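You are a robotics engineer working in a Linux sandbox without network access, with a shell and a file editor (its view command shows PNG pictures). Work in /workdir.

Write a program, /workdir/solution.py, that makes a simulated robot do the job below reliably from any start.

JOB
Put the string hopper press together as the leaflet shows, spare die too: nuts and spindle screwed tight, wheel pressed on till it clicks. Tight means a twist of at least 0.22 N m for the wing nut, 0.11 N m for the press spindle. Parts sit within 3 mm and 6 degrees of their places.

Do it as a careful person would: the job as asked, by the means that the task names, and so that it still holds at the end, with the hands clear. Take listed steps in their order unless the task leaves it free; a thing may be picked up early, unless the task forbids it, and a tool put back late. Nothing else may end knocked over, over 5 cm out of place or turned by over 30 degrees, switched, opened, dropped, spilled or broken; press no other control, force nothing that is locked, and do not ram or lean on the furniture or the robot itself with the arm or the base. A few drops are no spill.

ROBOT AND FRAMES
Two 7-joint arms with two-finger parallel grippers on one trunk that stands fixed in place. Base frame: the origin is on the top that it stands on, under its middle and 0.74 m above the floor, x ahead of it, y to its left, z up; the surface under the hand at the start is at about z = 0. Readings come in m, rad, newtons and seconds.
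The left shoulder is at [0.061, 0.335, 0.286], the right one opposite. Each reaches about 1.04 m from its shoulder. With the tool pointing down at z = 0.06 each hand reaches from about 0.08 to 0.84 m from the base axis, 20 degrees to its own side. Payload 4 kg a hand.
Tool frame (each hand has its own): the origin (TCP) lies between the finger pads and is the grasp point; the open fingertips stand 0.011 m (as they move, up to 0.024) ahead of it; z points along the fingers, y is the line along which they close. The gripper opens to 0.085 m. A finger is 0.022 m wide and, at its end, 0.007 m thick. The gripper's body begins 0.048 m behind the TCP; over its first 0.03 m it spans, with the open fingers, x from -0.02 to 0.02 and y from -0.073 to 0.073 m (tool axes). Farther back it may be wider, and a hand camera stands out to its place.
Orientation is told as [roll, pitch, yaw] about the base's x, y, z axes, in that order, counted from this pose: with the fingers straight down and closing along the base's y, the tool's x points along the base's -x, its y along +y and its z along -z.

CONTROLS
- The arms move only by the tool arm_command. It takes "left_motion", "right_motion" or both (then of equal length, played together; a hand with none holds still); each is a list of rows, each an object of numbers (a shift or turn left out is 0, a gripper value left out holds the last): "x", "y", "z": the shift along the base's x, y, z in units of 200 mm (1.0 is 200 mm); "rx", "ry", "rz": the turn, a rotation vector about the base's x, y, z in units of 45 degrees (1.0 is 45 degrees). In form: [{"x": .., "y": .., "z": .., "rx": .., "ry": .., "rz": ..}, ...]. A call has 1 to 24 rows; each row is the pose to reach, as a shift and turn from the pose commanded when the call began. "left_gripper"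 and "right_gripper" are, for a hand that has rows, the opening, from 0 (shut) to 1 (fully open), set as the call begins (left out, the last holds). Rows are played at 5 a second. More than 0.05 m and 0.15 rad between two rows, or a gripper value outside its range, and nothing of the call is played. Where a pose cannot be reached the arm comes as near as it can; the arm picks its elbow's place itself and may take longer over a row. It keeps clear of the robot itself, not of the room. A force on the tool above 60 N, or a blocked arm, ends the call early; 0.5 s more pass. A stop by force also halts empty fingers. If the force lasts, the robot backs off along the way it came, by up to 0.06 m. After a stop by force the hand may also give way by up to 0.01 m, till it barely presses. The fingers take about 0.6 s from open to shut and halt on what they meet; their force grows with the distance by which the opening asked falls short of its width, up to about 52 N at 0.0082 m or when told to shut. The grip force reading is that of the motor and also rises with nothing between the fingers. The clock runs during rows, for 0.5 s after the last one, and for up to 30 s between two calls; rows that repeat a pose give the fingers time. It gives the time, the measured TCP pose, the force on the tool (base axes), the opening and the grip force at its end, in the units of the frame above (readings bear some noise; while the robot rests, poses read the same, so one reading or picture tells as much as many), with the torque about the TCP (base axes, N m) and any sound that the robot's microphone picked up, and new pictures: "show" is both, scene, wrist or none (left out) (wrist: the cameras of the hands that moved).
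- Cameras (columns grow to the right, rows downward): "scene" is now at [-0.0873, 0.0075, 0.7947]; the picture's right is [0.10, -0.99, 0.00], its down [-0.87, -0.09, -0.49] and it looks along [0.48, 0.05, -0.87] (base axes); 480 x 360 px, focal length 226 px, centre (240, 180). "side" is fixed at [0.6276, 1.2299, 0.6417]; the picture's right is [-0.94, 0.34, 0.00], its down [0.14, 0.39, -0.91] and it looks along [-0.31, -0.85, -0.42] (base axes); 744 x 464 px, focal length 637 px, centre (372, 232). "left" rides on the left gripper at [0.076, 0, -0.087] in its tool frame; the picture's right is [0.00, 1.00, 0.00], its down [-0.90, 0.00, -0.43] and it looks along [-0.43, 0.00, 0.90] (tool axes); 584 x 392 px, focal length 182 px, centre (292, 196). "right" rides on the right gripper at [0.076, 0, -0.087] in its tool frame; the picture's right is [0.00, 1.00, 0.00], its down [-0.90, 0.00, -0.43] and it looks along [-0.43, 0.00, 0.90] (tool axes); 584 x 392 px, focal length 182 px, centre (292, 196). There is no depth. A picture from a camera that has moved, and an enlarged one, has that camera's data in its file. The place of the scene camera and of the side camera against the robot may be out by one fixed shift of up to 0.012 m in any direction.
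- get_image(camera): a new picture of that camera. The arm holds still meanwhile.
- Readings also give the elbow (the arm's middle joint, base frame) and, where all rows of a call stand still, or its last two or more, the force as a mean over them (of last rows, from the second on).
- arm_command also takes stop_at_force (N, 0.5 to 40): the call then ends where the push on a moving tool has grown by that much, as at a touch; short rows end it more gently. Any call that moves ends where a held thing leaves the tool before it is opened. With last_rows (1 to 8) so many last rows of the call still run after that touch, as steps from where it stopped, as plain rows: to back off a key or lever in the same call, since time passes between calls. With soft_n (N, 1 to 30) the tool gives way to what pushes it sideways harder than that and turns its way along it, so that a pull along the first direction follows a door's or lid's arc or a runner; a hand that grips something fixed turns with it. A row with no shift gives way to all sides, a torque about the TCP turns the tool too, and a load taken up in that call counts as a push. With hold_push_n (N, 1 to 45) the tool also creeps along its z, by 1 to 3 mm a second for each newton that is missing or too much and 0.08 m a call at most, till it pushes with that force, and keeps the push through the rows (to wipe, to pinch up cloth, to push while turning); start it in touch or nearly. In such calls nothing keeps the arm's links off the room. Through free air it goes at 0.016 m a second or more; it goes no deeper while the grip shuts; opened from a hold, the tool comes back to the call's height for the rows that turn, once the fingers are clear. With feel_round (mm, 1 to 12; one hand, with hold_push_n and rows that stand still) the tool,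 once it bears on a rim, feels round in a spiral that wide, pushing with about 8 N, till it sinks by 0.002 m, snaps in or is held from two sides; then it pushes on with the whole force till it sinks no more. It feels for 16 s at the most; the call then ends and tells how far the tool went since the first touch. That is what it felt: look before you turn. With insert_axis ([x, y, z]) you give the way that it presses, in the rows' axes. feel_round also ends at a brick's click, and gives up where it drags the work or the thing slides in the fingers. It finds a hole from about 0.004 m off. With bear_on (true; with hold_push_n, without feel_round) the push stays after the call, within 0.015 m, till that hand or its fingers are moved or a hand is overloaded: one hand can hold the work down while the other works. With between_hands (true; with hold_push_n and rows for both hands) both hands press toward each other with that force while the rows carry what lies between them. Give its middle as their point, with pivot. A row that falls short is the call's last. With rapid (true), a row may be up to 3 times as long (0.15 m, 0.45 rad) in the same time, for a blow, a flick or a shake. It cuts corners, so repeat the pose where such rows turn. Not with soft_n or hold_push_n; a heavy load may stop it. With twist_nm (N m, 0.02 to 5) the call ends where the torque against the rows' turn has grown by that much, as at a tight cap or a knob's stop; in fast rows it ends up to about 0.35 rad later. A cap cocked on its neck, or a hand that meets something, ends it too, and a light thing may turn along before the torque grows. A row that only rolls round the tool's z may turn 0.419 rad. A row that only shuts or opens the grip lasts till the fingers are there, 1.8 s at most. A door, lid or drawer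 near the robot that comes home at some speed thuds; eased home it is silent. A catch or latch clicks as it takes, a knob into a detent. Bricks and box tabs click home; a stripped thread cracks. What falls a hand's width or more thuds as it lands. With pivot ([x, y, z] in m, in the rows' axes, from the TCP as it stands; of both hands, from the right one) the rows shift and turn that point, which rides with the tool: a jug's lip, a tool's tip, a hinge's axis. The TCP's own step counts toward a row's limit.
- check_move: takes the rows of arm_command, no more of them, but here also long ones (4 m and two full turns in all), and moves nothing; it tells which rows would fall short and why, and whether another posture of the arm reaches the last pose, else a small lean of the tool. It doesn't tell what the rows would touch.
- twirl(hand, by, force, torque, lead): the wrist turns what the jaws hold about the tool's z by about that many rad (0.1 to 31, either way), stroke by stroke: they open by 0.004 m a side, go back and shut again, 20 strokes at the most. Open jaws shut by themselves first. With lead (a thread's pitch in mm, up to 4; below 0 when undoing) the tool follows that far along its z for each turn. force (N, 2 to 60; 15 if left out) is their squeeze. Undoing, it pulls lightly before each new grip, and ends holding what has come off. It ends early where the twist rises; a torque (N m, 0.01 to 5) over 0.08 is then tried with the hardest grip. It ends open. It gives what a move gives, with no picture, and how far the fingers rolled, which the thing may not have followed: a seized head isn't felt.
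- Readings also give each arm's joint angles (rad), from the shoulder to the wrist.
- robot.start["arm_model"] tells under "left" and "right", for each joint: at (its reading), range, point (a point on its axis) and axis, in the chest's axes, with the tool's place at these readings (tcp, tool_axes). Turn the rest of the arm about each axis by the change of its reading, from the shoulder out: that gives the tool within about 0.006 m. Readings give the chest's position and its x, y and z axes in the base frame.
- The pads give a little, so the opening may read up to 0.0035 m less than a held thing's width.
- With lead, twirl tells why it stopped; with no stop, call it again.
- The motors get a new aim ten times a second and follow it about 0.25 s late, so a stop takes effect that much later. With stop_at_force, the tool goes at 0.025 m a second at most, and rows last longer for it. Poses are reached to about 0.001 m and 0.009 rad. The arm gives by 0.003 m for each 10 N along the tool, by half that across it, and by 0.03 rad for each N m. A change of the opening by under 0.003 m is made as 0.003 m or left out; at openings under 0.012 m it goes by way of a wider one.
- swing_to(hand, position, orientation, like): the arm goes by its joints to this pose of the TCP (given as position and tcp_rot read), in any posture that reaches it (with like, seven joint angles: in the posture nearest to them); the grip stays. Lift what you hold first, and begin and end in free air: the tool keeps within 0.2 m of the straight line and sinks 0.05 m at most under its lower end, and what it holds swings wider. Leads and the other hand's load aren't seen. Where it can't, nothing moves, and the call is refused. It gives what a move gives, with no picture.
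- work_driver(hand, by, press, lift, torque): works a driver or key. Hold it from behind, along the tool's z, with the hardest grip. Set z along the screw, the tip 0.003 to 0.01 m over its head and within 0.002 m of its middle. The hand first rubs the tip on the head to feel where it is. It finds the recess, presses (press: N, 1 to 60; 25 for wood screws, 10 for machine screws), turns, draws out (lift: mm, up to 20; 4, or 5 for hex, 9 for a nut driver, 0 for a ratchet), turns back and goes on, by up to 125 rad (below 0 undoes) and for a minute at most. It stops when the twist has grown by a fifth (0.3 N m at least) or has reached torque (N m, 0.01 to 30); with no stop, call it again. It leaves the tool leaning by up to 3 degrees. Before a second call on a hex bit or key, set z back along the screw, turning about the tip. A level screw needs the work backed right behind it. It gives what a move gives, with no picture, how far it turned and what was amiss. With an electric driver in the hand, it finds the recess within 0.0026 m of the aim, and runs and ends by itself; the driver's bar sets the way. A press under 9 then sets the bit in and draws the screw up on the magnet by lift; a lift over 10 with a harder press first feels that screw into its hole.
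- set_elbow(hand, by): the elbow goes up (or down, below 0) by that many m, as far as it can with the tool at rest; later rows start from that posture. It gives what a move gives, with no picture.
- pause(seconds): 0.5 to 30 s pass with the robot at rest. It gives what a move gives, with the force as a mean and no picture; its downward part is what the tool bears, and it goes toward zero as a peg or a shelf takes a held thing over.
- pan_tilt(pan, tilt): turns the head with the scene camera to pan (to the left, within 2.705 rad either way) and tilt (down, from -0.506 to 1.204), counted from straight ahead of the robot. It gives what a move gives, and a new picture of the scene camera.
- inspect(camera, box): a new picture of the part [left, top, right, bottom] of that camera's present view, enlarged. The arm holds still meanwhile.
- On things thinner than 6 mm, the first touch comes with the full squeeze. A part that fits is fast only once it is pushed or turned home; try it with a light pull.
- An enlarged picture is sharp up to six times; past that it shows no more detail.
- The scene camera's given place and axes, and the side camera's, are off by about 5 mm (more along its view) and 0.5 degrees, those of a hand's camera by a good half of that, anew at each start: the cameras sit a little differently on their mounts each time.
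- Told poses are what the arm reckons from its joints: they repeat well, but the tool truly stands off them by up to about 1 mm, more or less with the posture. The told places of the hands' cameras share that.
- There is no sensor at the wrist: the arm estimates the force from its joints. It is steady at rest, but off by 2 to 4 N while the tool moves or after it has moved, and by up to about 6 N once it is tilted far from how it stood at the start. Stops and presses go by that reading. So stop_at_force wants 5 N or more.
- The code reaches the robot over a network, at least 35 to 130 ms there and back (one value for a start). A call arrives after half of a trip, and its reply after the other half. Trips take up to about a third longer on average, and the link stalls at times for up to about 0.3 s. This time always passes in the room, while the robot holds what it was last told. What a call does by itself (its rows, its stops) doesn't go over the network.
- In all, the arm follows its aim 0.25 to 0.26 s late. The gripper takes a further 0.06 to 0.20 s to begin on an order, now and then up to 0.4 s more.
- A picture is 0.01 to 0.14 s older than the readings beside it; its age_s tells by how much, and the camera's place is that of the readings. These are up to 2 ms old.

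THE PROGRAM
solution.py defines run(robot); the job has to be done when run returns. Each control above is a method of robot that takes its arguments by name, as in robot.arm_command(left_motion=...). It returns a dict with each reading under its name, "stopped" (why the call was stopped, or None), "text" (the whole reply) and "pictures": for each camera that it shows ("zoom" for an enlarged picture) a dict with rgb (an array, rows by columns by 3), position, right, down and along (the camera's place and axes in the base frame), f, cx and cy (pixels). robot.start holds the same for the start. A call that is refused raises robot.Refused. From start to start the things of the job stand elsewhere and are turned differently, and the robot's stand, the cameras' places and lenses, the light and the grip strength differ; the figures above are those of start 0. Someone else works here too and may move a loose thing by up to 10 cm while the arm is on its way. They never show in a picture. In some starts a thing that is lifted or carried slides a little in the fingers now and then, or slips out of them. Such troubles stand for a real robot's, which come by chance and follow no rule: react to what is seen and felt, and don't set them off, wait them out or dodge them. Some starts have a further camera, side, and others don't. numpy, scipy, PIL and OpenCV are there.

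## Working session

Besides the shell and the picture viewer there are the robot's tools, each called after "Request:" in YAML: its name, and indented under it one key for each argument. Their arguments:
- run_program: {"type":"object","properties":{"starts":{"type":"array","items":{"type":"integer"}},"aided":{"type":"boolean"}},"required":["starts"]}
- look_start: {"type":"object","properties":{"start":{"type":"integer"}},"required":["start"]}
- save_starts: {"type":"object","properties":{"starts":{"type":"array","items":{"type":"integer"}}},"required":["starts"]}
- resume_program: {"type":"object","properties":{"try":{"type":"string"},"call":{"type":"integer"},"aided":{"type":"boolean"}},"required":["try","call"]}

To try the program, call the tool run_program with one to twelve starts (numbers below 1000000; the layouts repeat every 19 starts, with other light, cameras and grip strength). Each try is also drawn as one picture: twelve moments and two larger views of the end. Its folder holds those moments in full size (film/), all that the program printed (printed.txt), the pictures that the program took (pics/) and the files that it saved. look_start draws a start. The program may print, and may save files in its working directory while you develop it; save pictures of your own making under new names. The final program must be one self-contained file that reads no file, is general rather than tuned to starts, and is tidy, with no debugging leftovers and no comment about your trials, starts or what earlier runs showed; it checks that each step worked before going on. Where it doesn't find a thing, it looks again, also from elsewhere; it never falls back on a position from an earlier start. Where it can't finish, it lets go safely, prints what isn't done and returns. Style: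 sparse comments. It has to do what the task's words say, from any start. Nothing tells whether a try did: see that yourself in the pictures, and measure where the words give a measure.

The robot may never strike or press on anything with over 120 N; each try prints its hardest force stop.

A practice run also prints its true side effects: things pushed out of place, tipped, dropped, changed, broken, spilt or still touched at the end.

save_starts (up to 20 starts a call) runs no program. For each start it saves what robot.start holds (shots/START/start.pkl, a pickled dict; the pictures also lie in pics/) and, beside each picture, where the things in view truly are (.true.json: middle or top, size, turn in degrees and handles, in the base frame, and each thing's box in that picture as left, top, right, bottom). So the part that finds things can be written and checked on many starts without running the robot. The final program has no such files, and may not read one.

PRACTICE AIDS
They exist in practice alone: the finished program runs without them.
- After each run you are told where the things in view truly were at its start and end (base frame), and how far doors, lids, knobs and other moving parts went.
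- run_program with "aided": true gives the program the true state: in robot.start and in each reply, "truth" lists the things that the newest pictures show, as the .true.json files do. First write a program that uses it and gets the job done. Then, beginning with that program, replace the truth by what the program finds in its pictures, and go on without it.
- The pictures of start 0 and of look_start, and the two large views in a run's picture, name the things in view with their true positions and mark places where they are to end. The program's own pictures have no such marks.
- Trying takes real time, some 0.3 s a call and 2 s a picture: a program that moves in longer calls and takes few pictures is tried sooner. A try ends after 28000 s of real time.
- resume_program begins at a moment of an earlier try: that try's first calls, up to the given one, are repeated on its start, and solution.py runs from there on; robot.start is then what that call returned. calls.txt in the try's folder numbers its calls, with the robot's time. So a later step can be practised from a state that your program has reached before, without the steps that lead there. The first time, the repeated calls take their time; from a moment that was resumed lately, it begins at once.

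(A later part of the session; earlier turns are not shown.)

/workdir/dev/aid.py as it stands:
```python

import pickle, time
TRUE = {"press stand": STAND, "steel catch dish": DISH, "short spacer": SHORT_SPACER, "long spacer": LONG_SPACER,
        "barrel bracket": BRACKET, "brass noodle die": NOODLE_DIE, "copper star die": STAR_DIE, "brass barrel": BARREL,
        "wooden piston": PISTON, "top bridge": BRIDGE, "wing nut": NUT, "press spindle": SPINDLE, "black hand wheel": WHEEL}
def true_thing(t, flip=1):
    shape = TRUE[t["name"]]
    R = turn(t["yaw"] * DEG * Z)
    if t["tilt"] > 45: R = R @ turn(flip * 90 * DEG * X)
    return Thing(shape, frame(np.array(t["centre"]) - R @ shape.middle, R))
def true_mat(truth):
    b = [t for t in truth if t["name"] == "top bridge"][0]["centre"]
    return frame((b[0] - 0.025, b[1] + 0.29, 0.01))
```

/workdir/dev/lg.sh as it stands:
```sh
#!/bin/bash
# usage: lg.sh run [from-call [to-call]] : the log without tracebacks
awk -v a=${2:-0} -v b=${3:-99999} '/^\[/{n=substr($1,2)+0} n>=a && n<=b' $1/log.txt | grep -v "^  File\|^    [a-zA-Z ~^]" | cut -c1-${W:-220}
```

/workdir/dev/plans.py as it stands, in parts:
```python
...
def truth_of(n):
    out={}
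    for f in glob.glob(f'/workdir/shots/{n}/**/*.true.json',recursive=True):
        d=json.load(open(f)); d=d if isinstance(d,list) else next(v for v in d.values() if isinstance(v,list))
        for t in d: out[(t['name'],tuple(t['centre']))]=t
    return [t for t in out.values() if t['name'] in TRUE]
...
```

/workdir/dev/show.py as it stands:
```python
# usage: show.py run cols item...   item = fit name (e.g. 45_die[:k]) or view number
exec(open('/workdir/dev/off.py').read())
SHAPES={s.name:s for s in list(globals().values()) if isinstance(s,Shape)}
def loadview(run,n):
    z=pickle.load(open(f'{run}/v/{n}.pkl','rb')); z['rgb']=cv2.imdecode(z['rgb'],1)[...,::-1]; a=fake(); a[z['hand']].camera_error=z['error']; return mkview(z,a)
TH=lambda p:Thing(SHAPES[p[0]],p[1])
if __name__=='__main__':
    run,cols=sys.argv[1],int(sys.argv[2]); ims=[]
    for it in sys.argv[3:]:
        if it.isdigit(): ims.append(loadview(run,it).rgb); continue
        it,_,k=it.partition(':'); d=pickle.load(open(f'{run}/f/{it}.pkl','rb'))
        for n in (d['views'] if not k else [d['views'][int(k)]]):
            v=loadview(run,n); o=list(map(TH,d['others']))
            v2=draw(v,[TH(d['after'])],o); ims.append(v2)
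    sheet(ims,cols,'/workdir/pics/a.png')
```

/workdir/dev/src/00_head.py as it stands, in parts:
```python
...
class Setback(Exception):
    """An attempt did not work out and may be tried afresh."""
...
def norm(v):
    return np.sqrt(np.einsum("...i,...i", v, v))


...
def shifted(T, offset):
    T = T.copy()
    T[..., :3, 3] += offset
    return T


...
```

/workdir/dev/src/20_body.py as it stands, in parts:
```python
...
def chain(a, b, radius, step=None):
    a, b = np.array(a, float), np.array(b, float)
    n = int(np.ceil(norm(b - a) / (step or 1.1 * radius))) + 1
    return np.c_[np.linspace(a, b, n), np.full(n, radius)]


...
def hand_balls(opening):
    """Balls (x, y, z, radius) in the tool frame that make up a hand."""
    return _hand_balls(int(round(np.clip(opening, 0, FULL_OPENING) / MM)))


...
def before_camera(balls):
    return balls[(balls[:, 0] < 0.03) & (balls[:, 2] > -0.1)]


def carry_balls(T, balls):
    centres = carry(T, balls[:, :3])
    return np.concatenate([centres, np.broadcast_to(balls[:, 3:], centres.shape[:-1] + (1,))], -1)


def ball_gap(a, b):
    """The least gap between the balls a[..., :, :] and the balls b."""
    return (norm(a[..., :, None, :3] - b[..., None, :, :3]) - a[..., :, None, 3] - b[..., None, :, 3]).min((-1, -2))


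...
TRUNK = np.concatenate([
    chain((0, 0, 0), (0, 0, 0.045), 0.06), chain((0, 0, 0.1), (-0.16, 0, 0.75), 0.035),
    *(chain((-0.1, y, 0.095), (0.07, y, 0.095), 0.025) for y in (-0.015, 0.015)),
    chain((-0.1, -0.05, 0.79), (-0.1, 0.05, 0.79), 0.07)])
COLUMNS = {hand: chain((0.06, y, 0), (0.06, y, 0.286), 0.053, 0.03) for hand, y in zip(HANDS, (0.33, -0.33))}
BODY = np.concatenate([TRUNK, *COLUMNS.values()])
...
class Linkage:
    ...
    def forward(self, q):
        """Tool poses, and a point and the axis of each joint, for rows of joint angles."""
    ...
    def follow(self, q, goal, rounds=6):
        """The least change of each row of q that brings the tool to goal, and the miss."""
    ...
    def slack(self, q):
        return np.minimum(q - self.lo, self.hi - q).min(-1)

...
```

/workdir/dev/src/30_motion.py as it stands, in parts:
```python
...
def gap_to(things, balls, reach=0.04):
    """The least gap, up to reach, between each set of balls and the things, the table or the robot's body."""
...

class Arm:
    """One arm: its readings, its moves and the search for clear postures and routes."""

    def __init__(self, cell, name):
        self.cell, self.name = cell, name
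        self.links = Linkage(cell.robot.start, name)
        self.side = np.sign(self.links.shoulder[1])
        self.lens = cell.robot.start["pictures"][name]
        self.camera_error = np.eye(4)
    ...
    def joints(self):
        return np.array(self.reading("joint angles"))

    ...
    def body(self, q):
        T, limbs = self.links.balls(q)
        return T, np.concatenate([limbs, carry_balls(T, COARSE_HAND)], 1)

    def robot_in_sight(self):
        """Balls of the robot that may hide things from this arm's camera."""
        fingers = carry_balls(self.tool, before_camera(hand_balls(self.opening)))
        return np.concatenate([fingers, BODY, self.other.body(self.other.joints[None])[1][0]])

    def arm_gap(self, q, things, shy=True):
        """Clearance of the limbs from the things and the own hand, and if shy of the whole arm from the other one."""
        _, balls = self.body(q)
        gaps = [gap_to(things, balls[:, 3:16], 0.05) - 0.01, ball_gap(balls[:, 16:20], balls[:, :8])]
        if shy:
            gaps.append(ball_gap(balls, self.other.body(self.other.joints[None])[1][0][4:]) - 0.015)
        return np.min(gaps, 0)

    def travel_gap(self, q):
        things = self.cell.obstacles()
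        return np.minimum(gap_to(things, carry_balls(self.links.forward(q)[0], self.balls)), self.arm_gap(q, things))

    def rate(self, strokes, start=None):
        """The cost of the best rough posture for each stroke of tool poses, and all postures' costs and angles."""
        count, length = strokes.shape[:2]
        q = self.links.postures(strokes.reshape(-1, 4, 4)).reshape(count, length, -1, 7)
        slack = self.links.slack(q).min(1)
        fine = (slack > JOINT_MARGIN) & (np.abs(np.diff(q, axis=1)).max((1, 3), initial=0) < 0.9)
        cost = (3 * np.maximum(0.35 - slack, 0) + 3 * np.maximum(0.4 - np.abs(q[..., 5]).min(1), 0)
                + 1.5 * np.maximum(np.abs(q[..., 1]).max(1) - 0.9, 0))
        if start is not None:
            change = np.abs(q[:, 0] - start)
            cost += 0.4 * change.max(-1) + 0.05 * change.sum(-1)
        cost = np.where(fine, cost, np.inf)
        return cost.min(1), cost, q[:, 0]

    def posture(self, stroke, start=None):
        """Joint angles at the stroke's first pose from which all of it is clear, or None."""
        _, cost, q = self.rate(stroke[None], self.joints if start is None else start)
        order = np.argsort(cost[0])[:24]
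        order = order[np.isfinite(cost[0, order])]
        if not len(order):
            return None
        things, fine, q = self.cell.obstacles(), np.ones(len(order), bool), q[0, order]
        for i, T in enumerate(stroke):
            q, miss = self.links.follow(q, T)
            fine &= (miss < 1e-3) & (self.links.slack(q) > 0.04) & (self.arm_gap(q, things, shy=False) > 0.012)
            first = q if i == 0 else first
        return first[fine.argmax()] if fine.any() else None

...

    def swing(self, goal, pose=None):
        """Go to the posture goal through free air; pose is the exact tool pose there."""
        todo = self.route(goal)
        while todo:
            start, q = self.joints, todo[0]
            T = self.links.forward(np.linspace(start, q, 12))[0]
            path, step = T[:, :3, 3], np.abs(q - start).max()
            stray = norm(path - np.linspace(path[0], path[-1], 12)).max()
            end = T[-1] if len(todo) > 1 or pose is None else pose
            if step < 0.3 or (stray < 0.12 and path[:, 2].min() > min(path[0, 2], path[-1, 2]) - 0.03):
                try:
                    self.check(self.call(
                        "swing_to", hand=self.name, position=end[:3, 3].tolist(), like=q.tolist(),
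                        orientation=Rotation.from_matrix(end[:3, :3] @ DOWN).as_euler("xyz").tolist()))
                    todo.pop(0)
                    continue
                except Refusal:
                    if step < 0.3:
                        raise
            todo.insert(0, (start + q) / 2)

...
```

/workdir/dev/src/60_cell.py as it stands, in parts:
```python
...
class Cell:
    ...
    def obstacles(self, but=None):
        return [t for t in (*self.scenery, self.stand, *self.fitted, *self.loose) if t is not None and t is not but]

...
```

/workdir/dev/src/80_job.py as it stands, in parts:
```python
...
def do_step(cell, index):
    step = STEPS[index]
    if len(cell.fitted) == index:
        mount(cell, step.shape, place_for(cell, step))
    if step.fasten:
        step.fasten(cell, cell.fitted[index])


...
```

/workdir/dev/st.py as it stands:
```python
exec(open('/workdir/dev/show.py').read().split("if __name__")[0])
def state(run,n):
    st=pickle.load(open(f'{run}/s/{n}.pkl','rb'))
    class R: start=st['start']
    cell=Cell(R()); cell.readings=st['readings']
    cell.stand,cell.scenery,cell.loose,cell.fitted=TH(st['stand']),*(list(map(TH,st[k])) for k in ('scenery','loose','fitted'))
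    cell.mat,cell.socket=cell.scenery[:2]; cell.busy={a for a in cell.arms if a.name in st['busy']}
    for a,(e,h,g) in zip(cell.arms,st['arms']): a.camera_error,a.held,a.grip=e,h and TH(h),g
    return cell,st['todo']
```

```bash
cd /workdir && cat > /tmp/a.py <<'E'
exec(open('/workdir/dev/st.py').read())
np.set_printoptions(precision=2,suppress=True,linewidth=200)
_route=Arm.route
def route(self,goal):
    ends=np.array([self.joints,goal]); things=self.cell.obstacles()
    T=self.links.forward(ends)[0]
    print('  from',T[0,:3,3],ends[0],'\n  to  ',T[1,:3,3],ends[1],'gaps',self.travel_gap(ends).round(3),'arm',self.arm_gap(ends,things).round(3), 'unshy',self.arm_gap(ends,things,False).round(3))
    for k in range(2):
        print('    ',[(t.shape.name,round(float(g),3)) for t in things for g in [gap_to([t],carry_balls(T[k],self.balls))] if g<0.03])
    for k in range(4):
        t0=time.process_time()
        try: r=_route(self,goal); print('  ok',len(r),'%.1f'%(time.process_time()-t0))
        except Setback as e: print('  fail %.1f'%(time.process_time()-t0))
    raise StopIteration
Arm.route=route
Arm.jaws=lambda s,o:None
for run,n in (('44',69),('41',124),('43',76),('45',109),('45',141)):
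    cell,i=state('runs/036_start'+run,n); print(run,n,i,[a.name for a in cell.busy])
    try: do_step(cell,i)
    except StopIteration: pass
E
python3 /tmp/a.py
```

```text
44 69 1 ['left']
  from [0.49 0.46 0.11] [-0.11  0.64 -0.36  2.11  1.36  0.93 -1.09] 
  to   [0.33 0.05 0.24] [ 1.1   0.53 -0.5   1.96  1.05  1.49 -1.  ] gaps [0.01 0.02] arm [0.04 0.04] unshy [0.04 0.04]
     [('mat', 0.013), ('socket', 0.017), ('fixtures', 0.017), ('leaflet', 0.017), ('wall', 0.017), ('press stand', 0.017), ('star die', 0.017), ('piston', 0.017), ('noodle die', 0.017), ('long spacer', 0.017), ('barrel', 0.017), ('long spacer', 0.017), ('short spacer', 0.017), ('wing nut', 0.017), ('wing nut', 0.017), ('short spacer', 0.017), ('top bridge', 0.017), ('hand wheel', 0.017), ('barrel bracket', 0.017), ('press spindle', 0.017)]
     [('press stand', 0.023)]
  fail 1.5
  fail 1.7
  ok 3 0.3
  fail 1.6
41 124 3 ['left']
  from [ 0.33 -0.07  0.1 ] [ 1.3   0.86 -0.28  1.74  1.13  1.26 -2.62] 
  to   [0.32 0.19 0.1 ] [ 1.3   0.66  1.02  2.11  2.66 -0.92 -0.5 ] gaps [0.04 0.01] arm [0.04 0.04] unshy [0.04 0.04]
     []
     [('press stand', 0.009)]
  fail 1.5
  fail 1.5
  fail 1.5
  fail 1.4
43 76 1 ['left']
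  from [0.41 0.46 0.11] [-0.19  0.71 -0.56  2.13  1.21  1.19 -1.27] 
  to   [0.32 0.08 0.24] [-0.25  0.53 -0.5   1.94 -0.68  1.2  -2.42] gaps [0.02 0.01] arm [0.04 0.04] unshy [0.04 0.04]
     [('mat', 0.016), ('socket', 0.017), ('fixtures', 0.017), ('leaflet', 0.017), ('wall', 0.017), ('press stand', 0.017), ('star die', 0.017), ('piston', 0.017), ('barrel', 0.017), ('noodle die', 0.017), ('top bridge', 0.017), ('hand wheel', 0.017), ('short spacer', 0.017), ('long spacer', 0.017), ('short spacer', 0.017), ('barrel bracket', 0.017), ('press spindle', 0.017), ('wing nut', 0.017), ('wing nut', 0.017), ('long spacer', 0.017)]
     [('press stand', 0.011)]
  fail 1.5
  fail 1.6
  fail 1.6
  fail 1.5
45 109 3 ['left']
  from [0.32 0.09 0.11] [-0.25  0.76 -0.71  2.02 -0.28  0.76 -1.  ] 
  to   [0.21 0.01 0.1 ] [ 1.02  0.92 -0.32  1.44  0.25  1.53 -0.11] gaps [0.03 0.03] arm [0.04 0.04] unshy [0.04 0.04]
     [('press stand', 0.027)]
     []
  fail 1.2
  fail 1.1
  fail 1.2
  ok 3 0.3
45 141 4 ['left']
  from [0.41 0.06 0.11] [ 0.97  0.81 -0.13  1.59  0.7   1.28  0.63] 
  to   [0.3  0.62 0.42] [-0.18  0.18  0.89  1.35 -0.14  1.67  0.52] gaps [0.03 0.04] arm [0.04 0.04] unshy [0.04 0.04]
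     [('press stand', 0.025)]
     []
  fail 1.1
  fail 1.1
  fail 1.0
  ok 2 0.2
```

```bash
cd /workdir && dev/lg.sh runs/036_start46 | grep -a -A3 "spindle" | grep -av "arm_c\|swing" | cut -c1-190 | head -24; echo; dev/lg.sh runs/036_start45 632 652 | cut -c1-200; echo;  dev/lg.sh runs/036_start43 120 157 | grep -av "arm_c\|swing" | cut -c1-200; grep -a "found.*short" runs/036_start43/log.txt
```

```text
  found      press spindle 0.34 [218.9  63.3  24.4] tilt 90
[32 t=47] ==== STEP 0 star die
[32 t=47] plan star die regrips 0 cpu 0.4 press stand [313.6  71.5  28. ] left 1.51 w 59 z [0.0, 0.0, -1.0] at [ 0.   0.  27.3]
--
[539 t=868] ==== STEP 13 press spindle
[539 t=868] plan press spindle regrips 0 cpu 0.2 None
[539 t=868] plan press spindle regrips 1 cpu 18.1 None
[539 t=868] plan press spindle regrips 2 cpu 39.7 None
[539 t=868] !!!! SETBACK the press spindle cannot be taken where it lies
--
[547 t=911] update press spindle [545, 547] score 0.12 n 173 d [ 0.6 -0.4  0.5] r [-0.   0.  -0.5] at [219.5  62.8  24.9] tilt 90.0
[547 t=911] find_parts ['press spindle'] [545, 547] cpu 1 
  found      press spindle 0.51 [237.7  48.1  24.9] tilt 90
[547 t=911] ==== STEP 13 press spindle
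[547 t=911] plan press spindle regrips 0 cpu 0.1 None
[547 t=911] plan press spindle regrips 1 cpu 16.6 None
[547 t=911] plan press spindle regrips 2 cpu 35.4 None
[547 t=911] !!!! SETBACK the press spindle cannot be taken where it lies
[552 t=946] update press spindle [550, 552] score 0.46 n 174 d [ 0.1 -0.   0. ] r [-0.  -0.   0.3] at [237.8  48.1  24.9] tilt 90.0
[552 t=946] find_parts ['press spindle'] [550, 552] cpu 1 
  found      press spindle 0.46 [237.8  48.1  24.9] tilt 90
[552 t=946] ==== STEP 13 press spindle
[552 t=946] plan press spindle regrips 0 cpu 0.1 None
[552 t=946] plan press spindle regrips 1 cpu 15.1 None

[632 t=1238]     arm_c l [  0.8   0.6 -37.6   0.    0.1   0.5] {'stop_at_force': 9} -> [ 151.7 -186.2   43.6] F [ 1.2 -0.2  1.7] T [14. 10. 14.] o 74.4 ff 0.0 j7 2.405  
[633 t=1238] sight_loose hand wheel [633] score 0.57 n 657 d [ 0.1  0.1 -0.6] r [ 0.  -0.   0.1] at [ 150.9 -186.5   10. ] tilt 0.0
[634 t=1240]     arm_c l [ -0.8  -0.3 -21.1  -0.1   0.    0.1] {'stop_at_force': 9} -> [ 151.  -185.8   22.1] F [ 0.3 -1.9  0.8] T [36.  6. 15.] o 74.4 ff 0.1 j7 2.423  
[635 t=1241]     arm_c l [-0.1 -0.7  0.4 -0.1  0.   0.1]  -> [ 150.3 -187.8   23. ] F [ 1.2 -0.7  0.9] T [21. 25.  4.] o 74.4 ff 0.1 j7 2.419  
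[636 t=1242]     arm_c l [ 0.6  1.3 -0.5  0.   0.   0.1]  -> [ 151.2 -186.3   22.6] F [ 0.6 -1.7  0.6] T [40. 12.  2.] o 74.4 ff 0.0 j7 2.423  
[637 t=1243]     arm_c l [0 0 0 0 0 0] {'left_gripper': 0.0} -> [ 151.  -186.3   23. ] F [ 1.  -0.8  3.1] T [39. 15.  8.] o 53.6 ff 39.4 j7 2.431  
[638 t=1244]     arm_c l [ 0.  0. 60.  0.  0.  0.]  -> [ 150.9 -186.    82.6] F [ 1.3 -1.6 -0.9] T [45. 22. -6.] o 53.6 ff 39.5 j7 2.389  
[639 t=1244] sight_held hand wheel [639] score 0.63 n 598 d [-0.  -0.4 -0.2] r [ 0.5  0.5 -0.4] at [ 150.8 -186.6   69.8] tilt 0.8
[640 t=1247]     swing l   -> [251.4 -89.1 203.2] F [ 0.3 -1.1  1.1] T [17.  7. 10.] o 0.0 ff 10.6 j7 2.407 STOP stopped (left hand): the held thing left the tool; the commanded pose is now the measur
[640 t=1247] !!!! SETBACK the hand wheel slipped out of the fingers
[641 t=1248]     arm_c r [0 0 0 0 0 0] {'right_gripper': 1.0} -> [ 299.9 -620.1  420.1] F [-0.9  1.   0.5] T [-25. -14.   6.] o 84.8 ff 0.1 j7 -1.478  
[642 t=1251]     swing l   -> [429.5 224.5 440.7] F [ 1.9 -1.6  0. ] T [31. 23.  4.] o 0.0 ff 29.7 j7 2.281  
[643 t=1253]     swing l   -> [299.4 620.5 420. ] F [ 1.6 -1.8  0.5] T [42. 18. -8.] o 0.0 ff 29.2 j7 2.15  
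[644 t=1256]     swing r   -> [ 406.4 -325.9  350.3] F [-1.3 -0.4  0.3] T [  0. -41.   0.] o 84.8 ff 0.0 j7 -2.019  
[645 t=1258]     swing r   -> [250.9 -87.4 296. ] F [-1.1  0.8 -0.2] T [-15. -33.  16.] o 84.8 ff 0.0 j7 -2.559  
[647 t=1260]     swing r   -> [225.5   6.1 296.7] F [-0.7 -0.1 -1.2] T [-39. -33.  17.] o 84.8 ff 0.1 j7 -2.292  
[648 t=1260] find_parts ['hand wheel'] [646, 648] cpu 1 
  found      hand wheel 0.74 [235.1 -78.   14.3] tilt 175
[648 t=1260] ==== STEP 14 hand wheel
[648 t=1260] plan hand wheel regrips 0 cpu 0.0 None
[648 t=1260] plan hand wheel regrips 1 cpu 0.9 None
[648 t=1260] plan hand wheel regrips 2 cpu 1.7 None
[648 t=1260] !!!! SETBACK the hand wheel cannot be taken where it lies
[649 t=1264]     arm_c r [0 0 0 0 0 0] {'right_gripper': 1.0} -> [225.8   5.7 296.4] F [-0.8  0.  -1.1] T [-40. -35.  16.] o 84.8 ff 0.0 j7 -2.293  
[650 t=1266]     swing r   -> [235.7 -77.3 296.5] F [-1.4  2.7 -0.9] T [-62. -33.  17.] o 84.8 ff 0.0 j7 -2.615  
[652 t=1268]     swing r   -> [209.5  16.1 296.1] F [-0.4 -0.2 -0.3] T [-17. -40.  12.] o 84.8 ff 0.0 j7 -2.342  

[122 t=200] sight_loose short spacer [122] score 0.84 n 338 d [-0.3 -1.2  0.6] r [-0.  0.  0.] at [116.7 252.5  20.8] tilt 0.0
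[124 t=202] sight_loose short spacer [124] score 0.79 n 335 d [-0.1  0.   0.2] r [-0.  0. -0.] at [116.6 252.5  20.9] tilt 0.0
[128 t=207] !!!! SETBACK the short spacer slipped out of the fingers
[134 t=216] update noodle die [132, 134] score 0.62 n 339 d [ 0.6 -1.1 -0.7] r [-0. -0. -0.] at [157.5 392.4  18.5] tilt 0.0
[134 t=216] update long spacer [132, 134] score 0.56 n 181 d [ 0.4 -1.2 -0.1] r [-0. -0.  0.] at [177.7 190.2  49.9] tilt 0.0
[134 t=216] find_parts ['short spacer'] [132, 134] cpu 1 
  found      short spacer 0.45 [106.5 287.2  12.3] tilt 86
[134 t=216] ==== STEP 2 short spacer
[134 t=216] plan short spacer regrips 0 cpu 0.6 press stand [297.8 -53.5  28.2] left 3.44 w 22 z [0.77, 0.0, -0.64] at [-15.5   0.   40. ]
[134 t=216] plan short spacer regrips 0 cpu 0.2 None
[137 t=222] sight_loose short spacer [137] score 0.78 n 296 d [ 0.2 -2.2 -0.8] r [-0.   0.   0.9] at [ 97.2 450.4  10.3] tilt 90.0
[139 t=225] sight_loose short spacer [139] score 0.72 n 278 d [-0.  -0.2  0.2] r [ 0.  -0.  -0.1] at [ 97.2 450.3  10.5] tilt 90.0
[144 t=230] sight_held short spacer [144] score 0.80 n 193 d [ 0.4 -0.1 -0.7] r [ 0.  -1.8  0. ] at [ 97.8 450.1  71.6] tilt 88.1
[147 t=236] sight_stand press stand [147] score 0.55 n 585 d [-0.4 -0.  -1.1] r [ 0.   0.  -0.1] at [321.   28.6 102.9] tilt 0.0
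[150 t=239] sight_held short spacer [150] score 0.80 n 189 d [ 0.4  0.4 -0.4] r [-0.2 -0.2  0.2] at [298.  -53.2 222.4] tilt 0.3
[151 t=239] sight_stand press stand [151, 150] score 0.64 n 543 d [0.7 1.2 0. ] r [ 0.   0.  -0.1] at [321.7  29.8 104. ] tilt 0.0
[156 t=252] upright short spacer score 0.67 n 241 d [-0.3 -1.3 -0. ] foot 18.0 yaw 64 tilt 1.0
[156 t=252] ==== STEP 3 short spacer
[156 t=252] plan short spacer regrips 0 cpu 0.1 None
[156 t=252] plan short spacer regrips 1 cpu 28.2 None
[156 t=252] plan short spacer regrips 2 cpu 55.2 None
[156 t=252] !!!! SETBACK the short spacer cannot be taken where it lies
  found      short spacer 0.60 [117.  253.7  20.1] tilt 0 
  found      short spacer 0.57 [ 97.  452.6  11.1] tilt 90 
  found      short spacer 0.45 [106.5 287.2  12.3] tilt 86
  found      short spacer 0.50 [106.3 288.3  11.1] tilt 90
  found      short spacer 0.24 [110.3 309.6  72. ] tilt 90
  found      short spacer 0.29 [107.4 290.7  11.4] tilt 88
```

```bash
cd /workdir && grep -a -B2 "slipped out" runs/0*/log.txt | grep -a "STOP\|SETB" | cut -c1-150 | sed 's/F \[.*//' | head -40; ls runs/036_start46; cat > /tmp/a.py <<'E'
exec(open('/workdir/dev/plans.py').read().split("if __name__")[0])
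for t in truth_of(8):
    if 'spindle' in t['name'] or 'stand' in t['name']: print(t)
E
python3 /tmp/a.py | cut -c1-300
```

```text
runs/012_start1/log.txt-[46 t=82]     swing l   -> [324.1 184.9 129.2] 
runs/012_start1/log.txt:[46 t=82] !!!! SETBACK the star die slipped out of the fingers
runs/013_start0/log.txt-[256 t=405]     arm_c l [ 0.  0. 60.  0.  0.  0.]  -> [183.  258.6 141. ] 
runs/013_start0/log.txt:[256 t=405] !!!! SETBACK the long spacer slipped out of the fingers
runs/014_start0/log.txt-[362 t=551]     arm_c l [ 0.  0. 60.  0.  0.  0.]  -> [ 218.9 -263.7   95.4] 
runs/014_start0/log.txt:[362 t=551] !!!! SETBACK the wing nut slipped out of the fingers
runs/015_start4/log.txt-[88 t=161]     arm_c l [ 0.  0. 60.  0.  0.  0.]  -> [220.3 175.2 107. ] 
runs/015_start4/log.txt:[88 t=161] !!!! SETBACK the short spacer slipped out of the fingers
runs/015_start6/log.txt-[88 t=155]     arm_c l [ 0.  0. 60.  0.  0.  0.]  -> [412.3 504.1  95.4] 
runs/015_start6/log.txt:[88 t=155] !!!! SETBACK the catch dish slipped out of the fingers
runs/015_start6/log.txt-[301 t=474]     swing l   -> [393.2 140.4 300.5] 
runs/015_start6/log.txt:[301 t=474] !!!! SETBACK the long spacer slipped out of the fingers
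runs/036_start41/log.txt-[92 t=152]     arm_c l [ 0.  0. 60.  0.  0.  0.]  -> [296.4 204.2 108.3] 
runs/036_start41/log.txt:[92 t=152] !!!! SETBACK the short spacer slipped out of the fingers
runs/036_start43/log.txt-[128 t=207]     arm_c l [ 0.  0. 60.  0.  0.  0.]  -> [128.6 256.3  97.6] 
runs/036_start43/log.txt:[128 t=207] !!!! SETBACK the short spacer slipped out of the fingers
runs/036_start45/log.txt-[640 t=1247]     swing l   -> [251.4 -89.1 203.2] 
runs/036_start45/log.txt:[640 t=1247] !!!! SETBACK the hand wheel slipped out of the fingers
calls.txt
f
film
film.png
log.txt
pics
printed.txt
s
solution.py
v
{'name': 'press stand', 'centre': [0.374, 0.121, 0.101], 'size': [0.22, 0.18, 0.182], 'yaw': -1.0, 'tilt': 0, 'foot_top_z': [0.01, 0.192], 'box': [74, 0, 209, 149]}
{'name': 'press spindle', 'centre': [0.217, 0.063, 0.025], 'size': [0.03, 0.03, 0.064], 'yaw': -128.0, 'tilt': 90, 'foot_top_z': [0.01, 0.04]}
```

```bash
cd /workdir && python3 dev/show.py runs/036_start46 2 550 552 && cat dev/off.py
```

```text
import pickle,time,glob,sys,json
for f in sorted(glob.glob('/workdir/dev/src/*.py')): exec(compile(open(f).read(),f,'exec'))
np.set_printoptions(precision=3,suppress=True,linewidth=170)
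sys.path.insert(0,'/workdir/dev')
from meas import sheet,rect,loadpic
class FakeArm:
    def __init__(s,name): s.name=name; s.camera_error=np.eye(4)
    def robot_in_sight(s):
        hand=hand_balls(s.opening); out=[carry_balls(s.tool,hand[(hand[:,0]<0.03)&(hand[:,2]>-0.1)]),BODY]
        if s.q is not None and np.ndim(s.q)==2:
            k=s.name=='left'; T,l=LINKS[k].balls(np.array(s.q)[int(k)][None]); out+=[l[0],carry_balls(T[0],COARSE_HAND)]
        return np.concatenate(out)
START0=pickle.load(open('/workdir/shots/0/start.pkl','rb')); LINKS=[Linkage(START0,h) for h in HANDS]
def mkview(z,arms):
    a=arms[z['hand']]; a.tool=z['tool']; a.opening=z['opening']; a.q=z.get('q'); return View(z,a)
def fake(): return {h:FakeArm(h) for h in HANDS}
def draw(v,things,others=(),sc=1,col=(0,255,0),crop=None):
    im=cv2.resize(v.rgb,None,fx=sc,fy=sc,interpolation=cv2.INTER_CUBIC)
    for t in things:
        for p in v.outline(t,[o for o in others if o is not t])[1]:
            x,y=np.round((p+.5)*sc-.5).astype(int); im[y,x]=col
            if sc>1: im[y:y+2,x:x+2]=col
    return im
def stand_truth(truth):
    t=[t for t in truth if t['name']=='press stand'][0]
    return Thing(STAND,frame([*t['centre'][:2],0.01],turn(t['yaw']*DEG*Z)))
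```

View /workdir/pics/a.png

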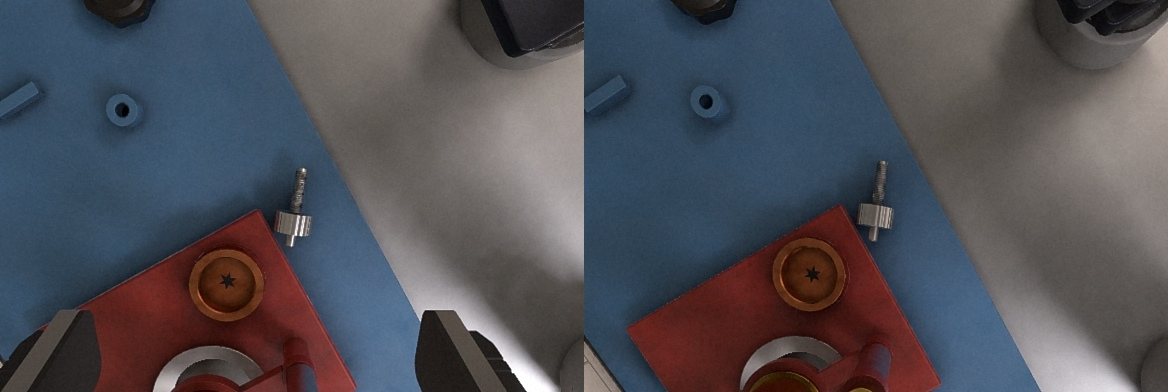

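```bash
cd /workdir && cp -r dev/src dev/src_036 && python3 - <<'E'
import re
p='dev/src/30_motion.py'; s=open(p).read()
a=s.index('    def robot_in_sight'); b=s.index('    def rate(')
s=s[:a]+'''    def robot_in_sight(self):
        """Balls of the robot that may hide things from this arm's camera."""
        fingers = carry_balls(self.tool, before_camera(hand_balls(self.opening)))
        return np.concatenate([fingers, BODY, self.other.body(self.other.joints[None])[1][0]])

    def arm_gap(self, q, things, now=True):
        """Clearance of the limbs from the things, the own hand and the other arm, as that is now or once it is parked."""
        balls, other = self.body(q)[1], self.other
        rival = other.body(other.joints[None])[1][0]
        if not now and other in self.cell.busy:
            rival = chain(other.links.shoulder, other.links.shoulder + 0.4 * Z, 0.11)
        return np.min([gap_to(things, balls[:, 3:16], 0.05) - 0.01, ball_gap(balls[:, 16:20], balls[:, :8]),
                       ball_gap(balls, rival) - (0.015 if now else 0.04)], 0)

    def travel_gap(self, q):
        things = self.cell.obstacles()
        return np.minimum(gap_to(things, carry_balls(self.links.forward(q)[0], self.balls)), self.arm_gap(q, things))

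'''+s[b:]
s=s.replace("self.arm_gap(q, things, shy=False) > 0.012","self.arm_gap(q, things, now=False) > 0.012")
a=s.index('    def route('); b=s.index('    def swing(')
s=s[:a]+'''    def waypoints(self, ends, stray, count=150):
        """Random postures round and between the two ends."""
        T = self.links.forward(ends)[0]
        share = self.rng.uniform(-0.3, 1.3, (count, 1))
        between, share = (share > 0) & (share < 1), np.clip(share, 0, 1)
        q = ends[0] * (1 - share) + ends[1] * share + between * self.rng.normal(0, stray, (count, 7))
        via = self.links.forward(q)[0]
        offsets = stray * self.rng.uniform((-0.4, -0.4, 0), (0.4, 0.4, 0.7), (count, 3))
        via[:, :3, 3] = T[0, :3, 3] * (1 - share) + T[1, :3, 3] * share + offsets
        return self.links.follow(q, via, 4)[0]

    def route(self, goal):
        """Postures that lead to goal by straight lines in joint space."""
        ends = np.array([self.joints, goal])
        margins = self.travel_gap(ends) - 0.004

        def clear(a, b, room):
            q = np.linspace(a, b, int(np.abs(b - a).max() / 0.04) + 2)
            need = (margins + 0.04 * np.abs(q[:, None] - ends).max(-1)).min(1)
            return (self.travel_gap(q) > np.minimum(need, room)).all()

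        if clear(*ends, 0.025):
            return [goal]
        T = self.links.forward(ends)[0]
        nodes = np.concatenate([self.links.follow(ends, shifted(T, lift * Z))[0] for lift in (0.03, 0.07, 0.14, 0.24)])
        for stray, room in ((0.15, 0.025), (0.3, 0.025), (0.5, 0.02), (0.9, 0.015), (0.3, 0.01)):
            nodes = np.r_[nodes, self.waypoints(ends, stray)]
            stops = np.r_[ends, nodes[(self.links.slack(nodes) > 0.05) & (self.travel_gap(nodes) > room)]]
            height = self.links.forward(stops)[0][:, 2, 3] * (4 if self.held else 0)
            lengths = np.abs(stops[:, None] - stops).max(-1) + np.abs(height[:, None] - height)
            if path := lazy_path(lengths, lambda a, b: clear(stops[a], stops[b], room)):
                return list(stops[path[1:]])
        raise Setback(f"no clear way for the {self.name} arm")

'''+s[b:]
a=s.index('class Arm:')
s=s[:a]+'''def lazy_path(lengths, clear):
    """A short path from node 0 to node 1, or None. Links are tested as needed; one that fails casts doubt on its neighbours."""
    doubt, verdicts = np.ones(len(lengths)), np.zeros(lengths.shape)
    for _ in range(120):
        costs = (lengths * np.where(verdicts > 0, 1, doubt[:, None] * doubt) + 0.3) * (verdicts >= 0)
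        total, before = dijkstra(costs, indices=1, return_predecessors=True)
        if not np.isfinite(total[0]):
            break
        path = [0]
        while path[-1] != 1:
            path.append(before[path[-1]])
        for a, b in zip(path, path[1:]):
            verdicts[a, b] = verdicts[b, a] = 1 if verdicts[a, b] or clear(a, b) else -1
            if verdicts[a, b] < 0:
                doubt[[a, b]] += 0.1
                break
        else:
            return path
    return None


'''+s[a:]
open(p,'w').write(s)
E
sed -i 's/print(.  ok.,len(r),/print("  ok",len(r),self.links.forward(np.array(r))[0][:,2,3],/' /tmp/a.py; cat > /tmp/a.py <<'E'
exec(open('/workdir/dev/st.py').read())
np.set_printoptions(precision=2,suppress=True,linewidth=200)
_route=Arm.route
def route(self,goal):
    ends=np.array([self.joints,goal])
    T=self.links.forward(ends)[0]
    print('  ',self.name,'from',T[0,:3,3],'to',T[1,:3,3],'gaps',self.travel_gap(ends).round(3))
    for k in range(4):
        t0=time.process_time()
        try: r=_route(self,goal); print('     ok',self.links.forward(np.array(r))[0][:,2,3],'%.1f'%(time.process_time()-t0),end='')
        except Setback as e: print('     fail %.1f'%(time.process_time()-t0),end='')
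    print()
    raise StopIteration
Arm.route=route
Arm.jaws=lambda s,o:None
for run,n in (('44',69),('41',124),('43',76),('45',109),('45',141),('42',156),('38',302),('42',164)):
    cell,i=state('runs/036_start'+run,n); print(run,n,i,[a.name for a in cell.busy])
    try: do_step(cell,i)
    except StopIteration: pass
E
python3 /tmp/a.py
```

```text
44 69 1 ['left']
   left from [0.49 0.46 0.11] to [0.33 0.05 0.24] gaps [0.01 0.02]
     ok [0.24 0.28 0.28 0.24] 0.2     ok [0.13 0.29 0.28 0.24] 0.2     ok [0.26 0.28 0.24] 0.2     ok [0.23 0.25 0.27 0.24] 0.1
41 124 3 ['left']
   left from [ 0.33 -0.07  0.1 ] to [0.32 0.19 0.1 ] gaps [0.04 0.01]
     ok [0.21 0.18 0.1 ] 0.3     ok [0.2 0.2 0.1] 0.5     ok [0.21 0.18 0.17 0.1 ] 0.3     ok [0.19 0.19 0.1 ] 0.2
43 76 1 ['left']
   left from [0.41 0.46 0.11] to [0.32 0.08 0.24] gaps [0.02 0.01]
     ok [0.25 0.26 0.24] 0.2     ok [0.19 0.3  0.24] 0.2     ok [0.15 0.23 0.26 0.24] 0.3     ok [0.24 0.28 0.28 0.24] 0.4
45 109 3 ['left']
   left from [0.32 0.09 0.11] to [0.21 0.01 0.1 ] gaps [0.03 0.03]
     ok [0.18 0.25 0.19 0.1 ] 0.2     ok [0.18 0.32 0.15 0.1 ] 0.8     ok [0.17 0.25 0.24 0.1 ] 0.3     ok [0.19 0.35 0.15 0.1 ] 0.5
45 141 4 ['left']
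   left from [0.41 0.06 0.11] to [0.3  0.62 0.42] gaps [0.03 0.04]
     ok [0.17 0.22 0.45 0.42] 0.2     ok [0.21 0.25 0.47 0.42] 0.2     ok [0.2  0.21 0.44 0.42] 0.2     ok [0.15 0.25 0.45 0.42] 0.2
42 156 5 ['right']
   right from [0.36 0.06 0.14] to [ 0.3  -0.62  0.42] gaps [0.04 0.04]
     ok [0.24 0.42] 0.0     ok [0.24 0.42] 0.0     ok [0.23 0.42] 0.0     ok [0.25 0.42] 0.0
38 302 8 ['right']
   right from [0.33 0.19 0.18] to [0.2  0.26 0.14] gaps [0.04 0.04]
     ok [0.14] 0.0     ok [0.14] 0.0     ok [0.14] 0.0     ok [0.14] 0.0
42 164 5 ['right']
   right from [0.28 0.33 0.15] to [ 0.3  -0.62  0.42] gaps [0.04 0.04]
     ok [0.42] 0.0     ok [0.42] 0.0     ok [0.42] 0.0     ok [0.42] 0.0
```

```bash
cd /workdir && cat > /tmp/b.py <<'E'
import sys
src=open('/workdir/dev/st.py').read()
off=open('/workdir/dev/off.py').read().replace('/dev/src/','/dev/'+sys.argv[1]+'/')
exec(off); exec(open('/workdir/dev/show.py').read().split("if __name__")[0].replace("exec(open('/workdir/dev/off.py').read())","")); exec(src.split('\n',1)[1])
np.set_printoptions(precision=3,suppress=True,linewidth=200)
def route(self,goal):
    o=self.other
    for q in np.linspace(self.joints,goal,5):
        T,b=self.body(q[None]); bl=o.body(o.joints[None])[1][0]
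        g=norm(b[0][:,None,:3]-bl[None,:,:3])-b[0][:,None,3]-bl[None,:,3]
        print(T[0,:3,3],q,'other',g.min().round(3),list(map(int,np.unravel_index(g.argmin(),g.shape))),'col',ball_gap(b[0][3:],COLUMNS[o.name]).round(3),'hand',ball_gap(carry_balls(T[0],hand_balls(0.04)),COLUMNS[o.name]).round(3),'trunk',ball_gap(b[0][3:],TRUNK).round(3))
    raise StopIteration
Arm.route=route
Arm.jaws=lambda s,o:None
for run,n in (('38',302),('42',164)):
    cell,i=state('runs/036_start'+run,n); print(run,n,i,[a.name for a in cell.busy])
    try: do_step(cell,i)
    except StopIteration: pass
E
python3 /tmp/b.py src_036; python3 /tmp/b.py src | head -6
```

```text
38 302 8 ['right']
[0.33  0.192 0.179] [ 1.065  0.789 -0.145  1.101  0.188  1.292 -1.518] other 0.096 [15, 4] col 0.19 hand 0.181 trunk 0.204
[0.295 0.215 0.17 ] [ 1.106  0.811 -0.189  1.092  0.206  1.278 -1.52 ] other 0.064 [15, 4] col 0.149 hand 0.142 trunk 0.195
[0.258 0.235 0.161] [ 1.147  0.832 -0.234  1.084  0.224  1.264 -1.523] other 0.034 [15, 4] col 0.107 hand 0.103 trunk 0.186
[0.22  0.253 0.153] [ 1.188  0.854 -0.278  1.075  0.242  1.251 -1.525] other 0.002 [15, 3] col 0.064 hand 0.063 trunk 0.177
[0.18  0.269 0.146] [ 1.229  0.875 -0.322  1.066  0.26   1.237 -1.527] other -0.027 [15, 3] col 0.022 hand 0.025 trunk 0.167
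42 164 5 ['right']
[0.277 0.334 0.154] [ 1.347  0.977  0.105  0.796  0.045  1.237 -0.84 ] other 0.075 [15, 2] col 0.091 hand 0.09 trunk 0.13
[0.264 0.357 0.14 ] [ 1.357  1.024  0.056  0.745  0.093  1.22  -0.781] other 0.054 [15, 2] col 0.073 hand 0.077 trunk 0.124
[0.25  0.378 0.125] [ 1.367  1.071  0.007  0.693  0.14   1.204 -0.723] other 0.036 [15, 1] col 0.059 hand 0.064 trunk 0.117
[0.236 0.398 0.111] [ 1.376  1.117 -0.042  0.642  0.188  1.187 -0.664] other 0.017 [15, 1] col 0.044 hand 0.05 trunk 0.111
[0.222 0.418 0.098] [ 1.386  1.164 -0.091  0.59   0.236  1.17  -0.606] other 0.002 [15, 1] col 0.032 hand 0.038 trunk 0.105
38 302 8 ['right']
[0.33  0.192 0.179] [ 1.065  0.789 -0.145  1.101  0.188  1.292 -1.518] other 0.096 [15, 4] col 0.19 hand 0.181 trunk 0.204
[0.297 0.209 0.163] [ 1.046  0.801 -0.193  1.135  0.113  1.229 -1.559] other 0.098 [15, 4] col 0.159 hand 0.157 trunk 0.206
[0.265 0.225 0.152] [ 1.026  0.812 -0.241  1.169  0.038  1.167 -1.599] other 0.1 [15, 4] col 0.123 hand 0.131 trunk 0.208
[0.233 0.241 0.145] [ 1.007  0.824 -0.289  1.203 -0.037  1.104 -1.64 ] other 0.102 [15, 3] col 0.089 hand 0.107 trunk 0.203
[0.202 0.256 0.141] [ 0.987  0.836 -0.336  1.237 -0.112  1.042 -1.681] other 0.099 [21, 0] col 0.056 hand 0.083 trunk 0.195
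```

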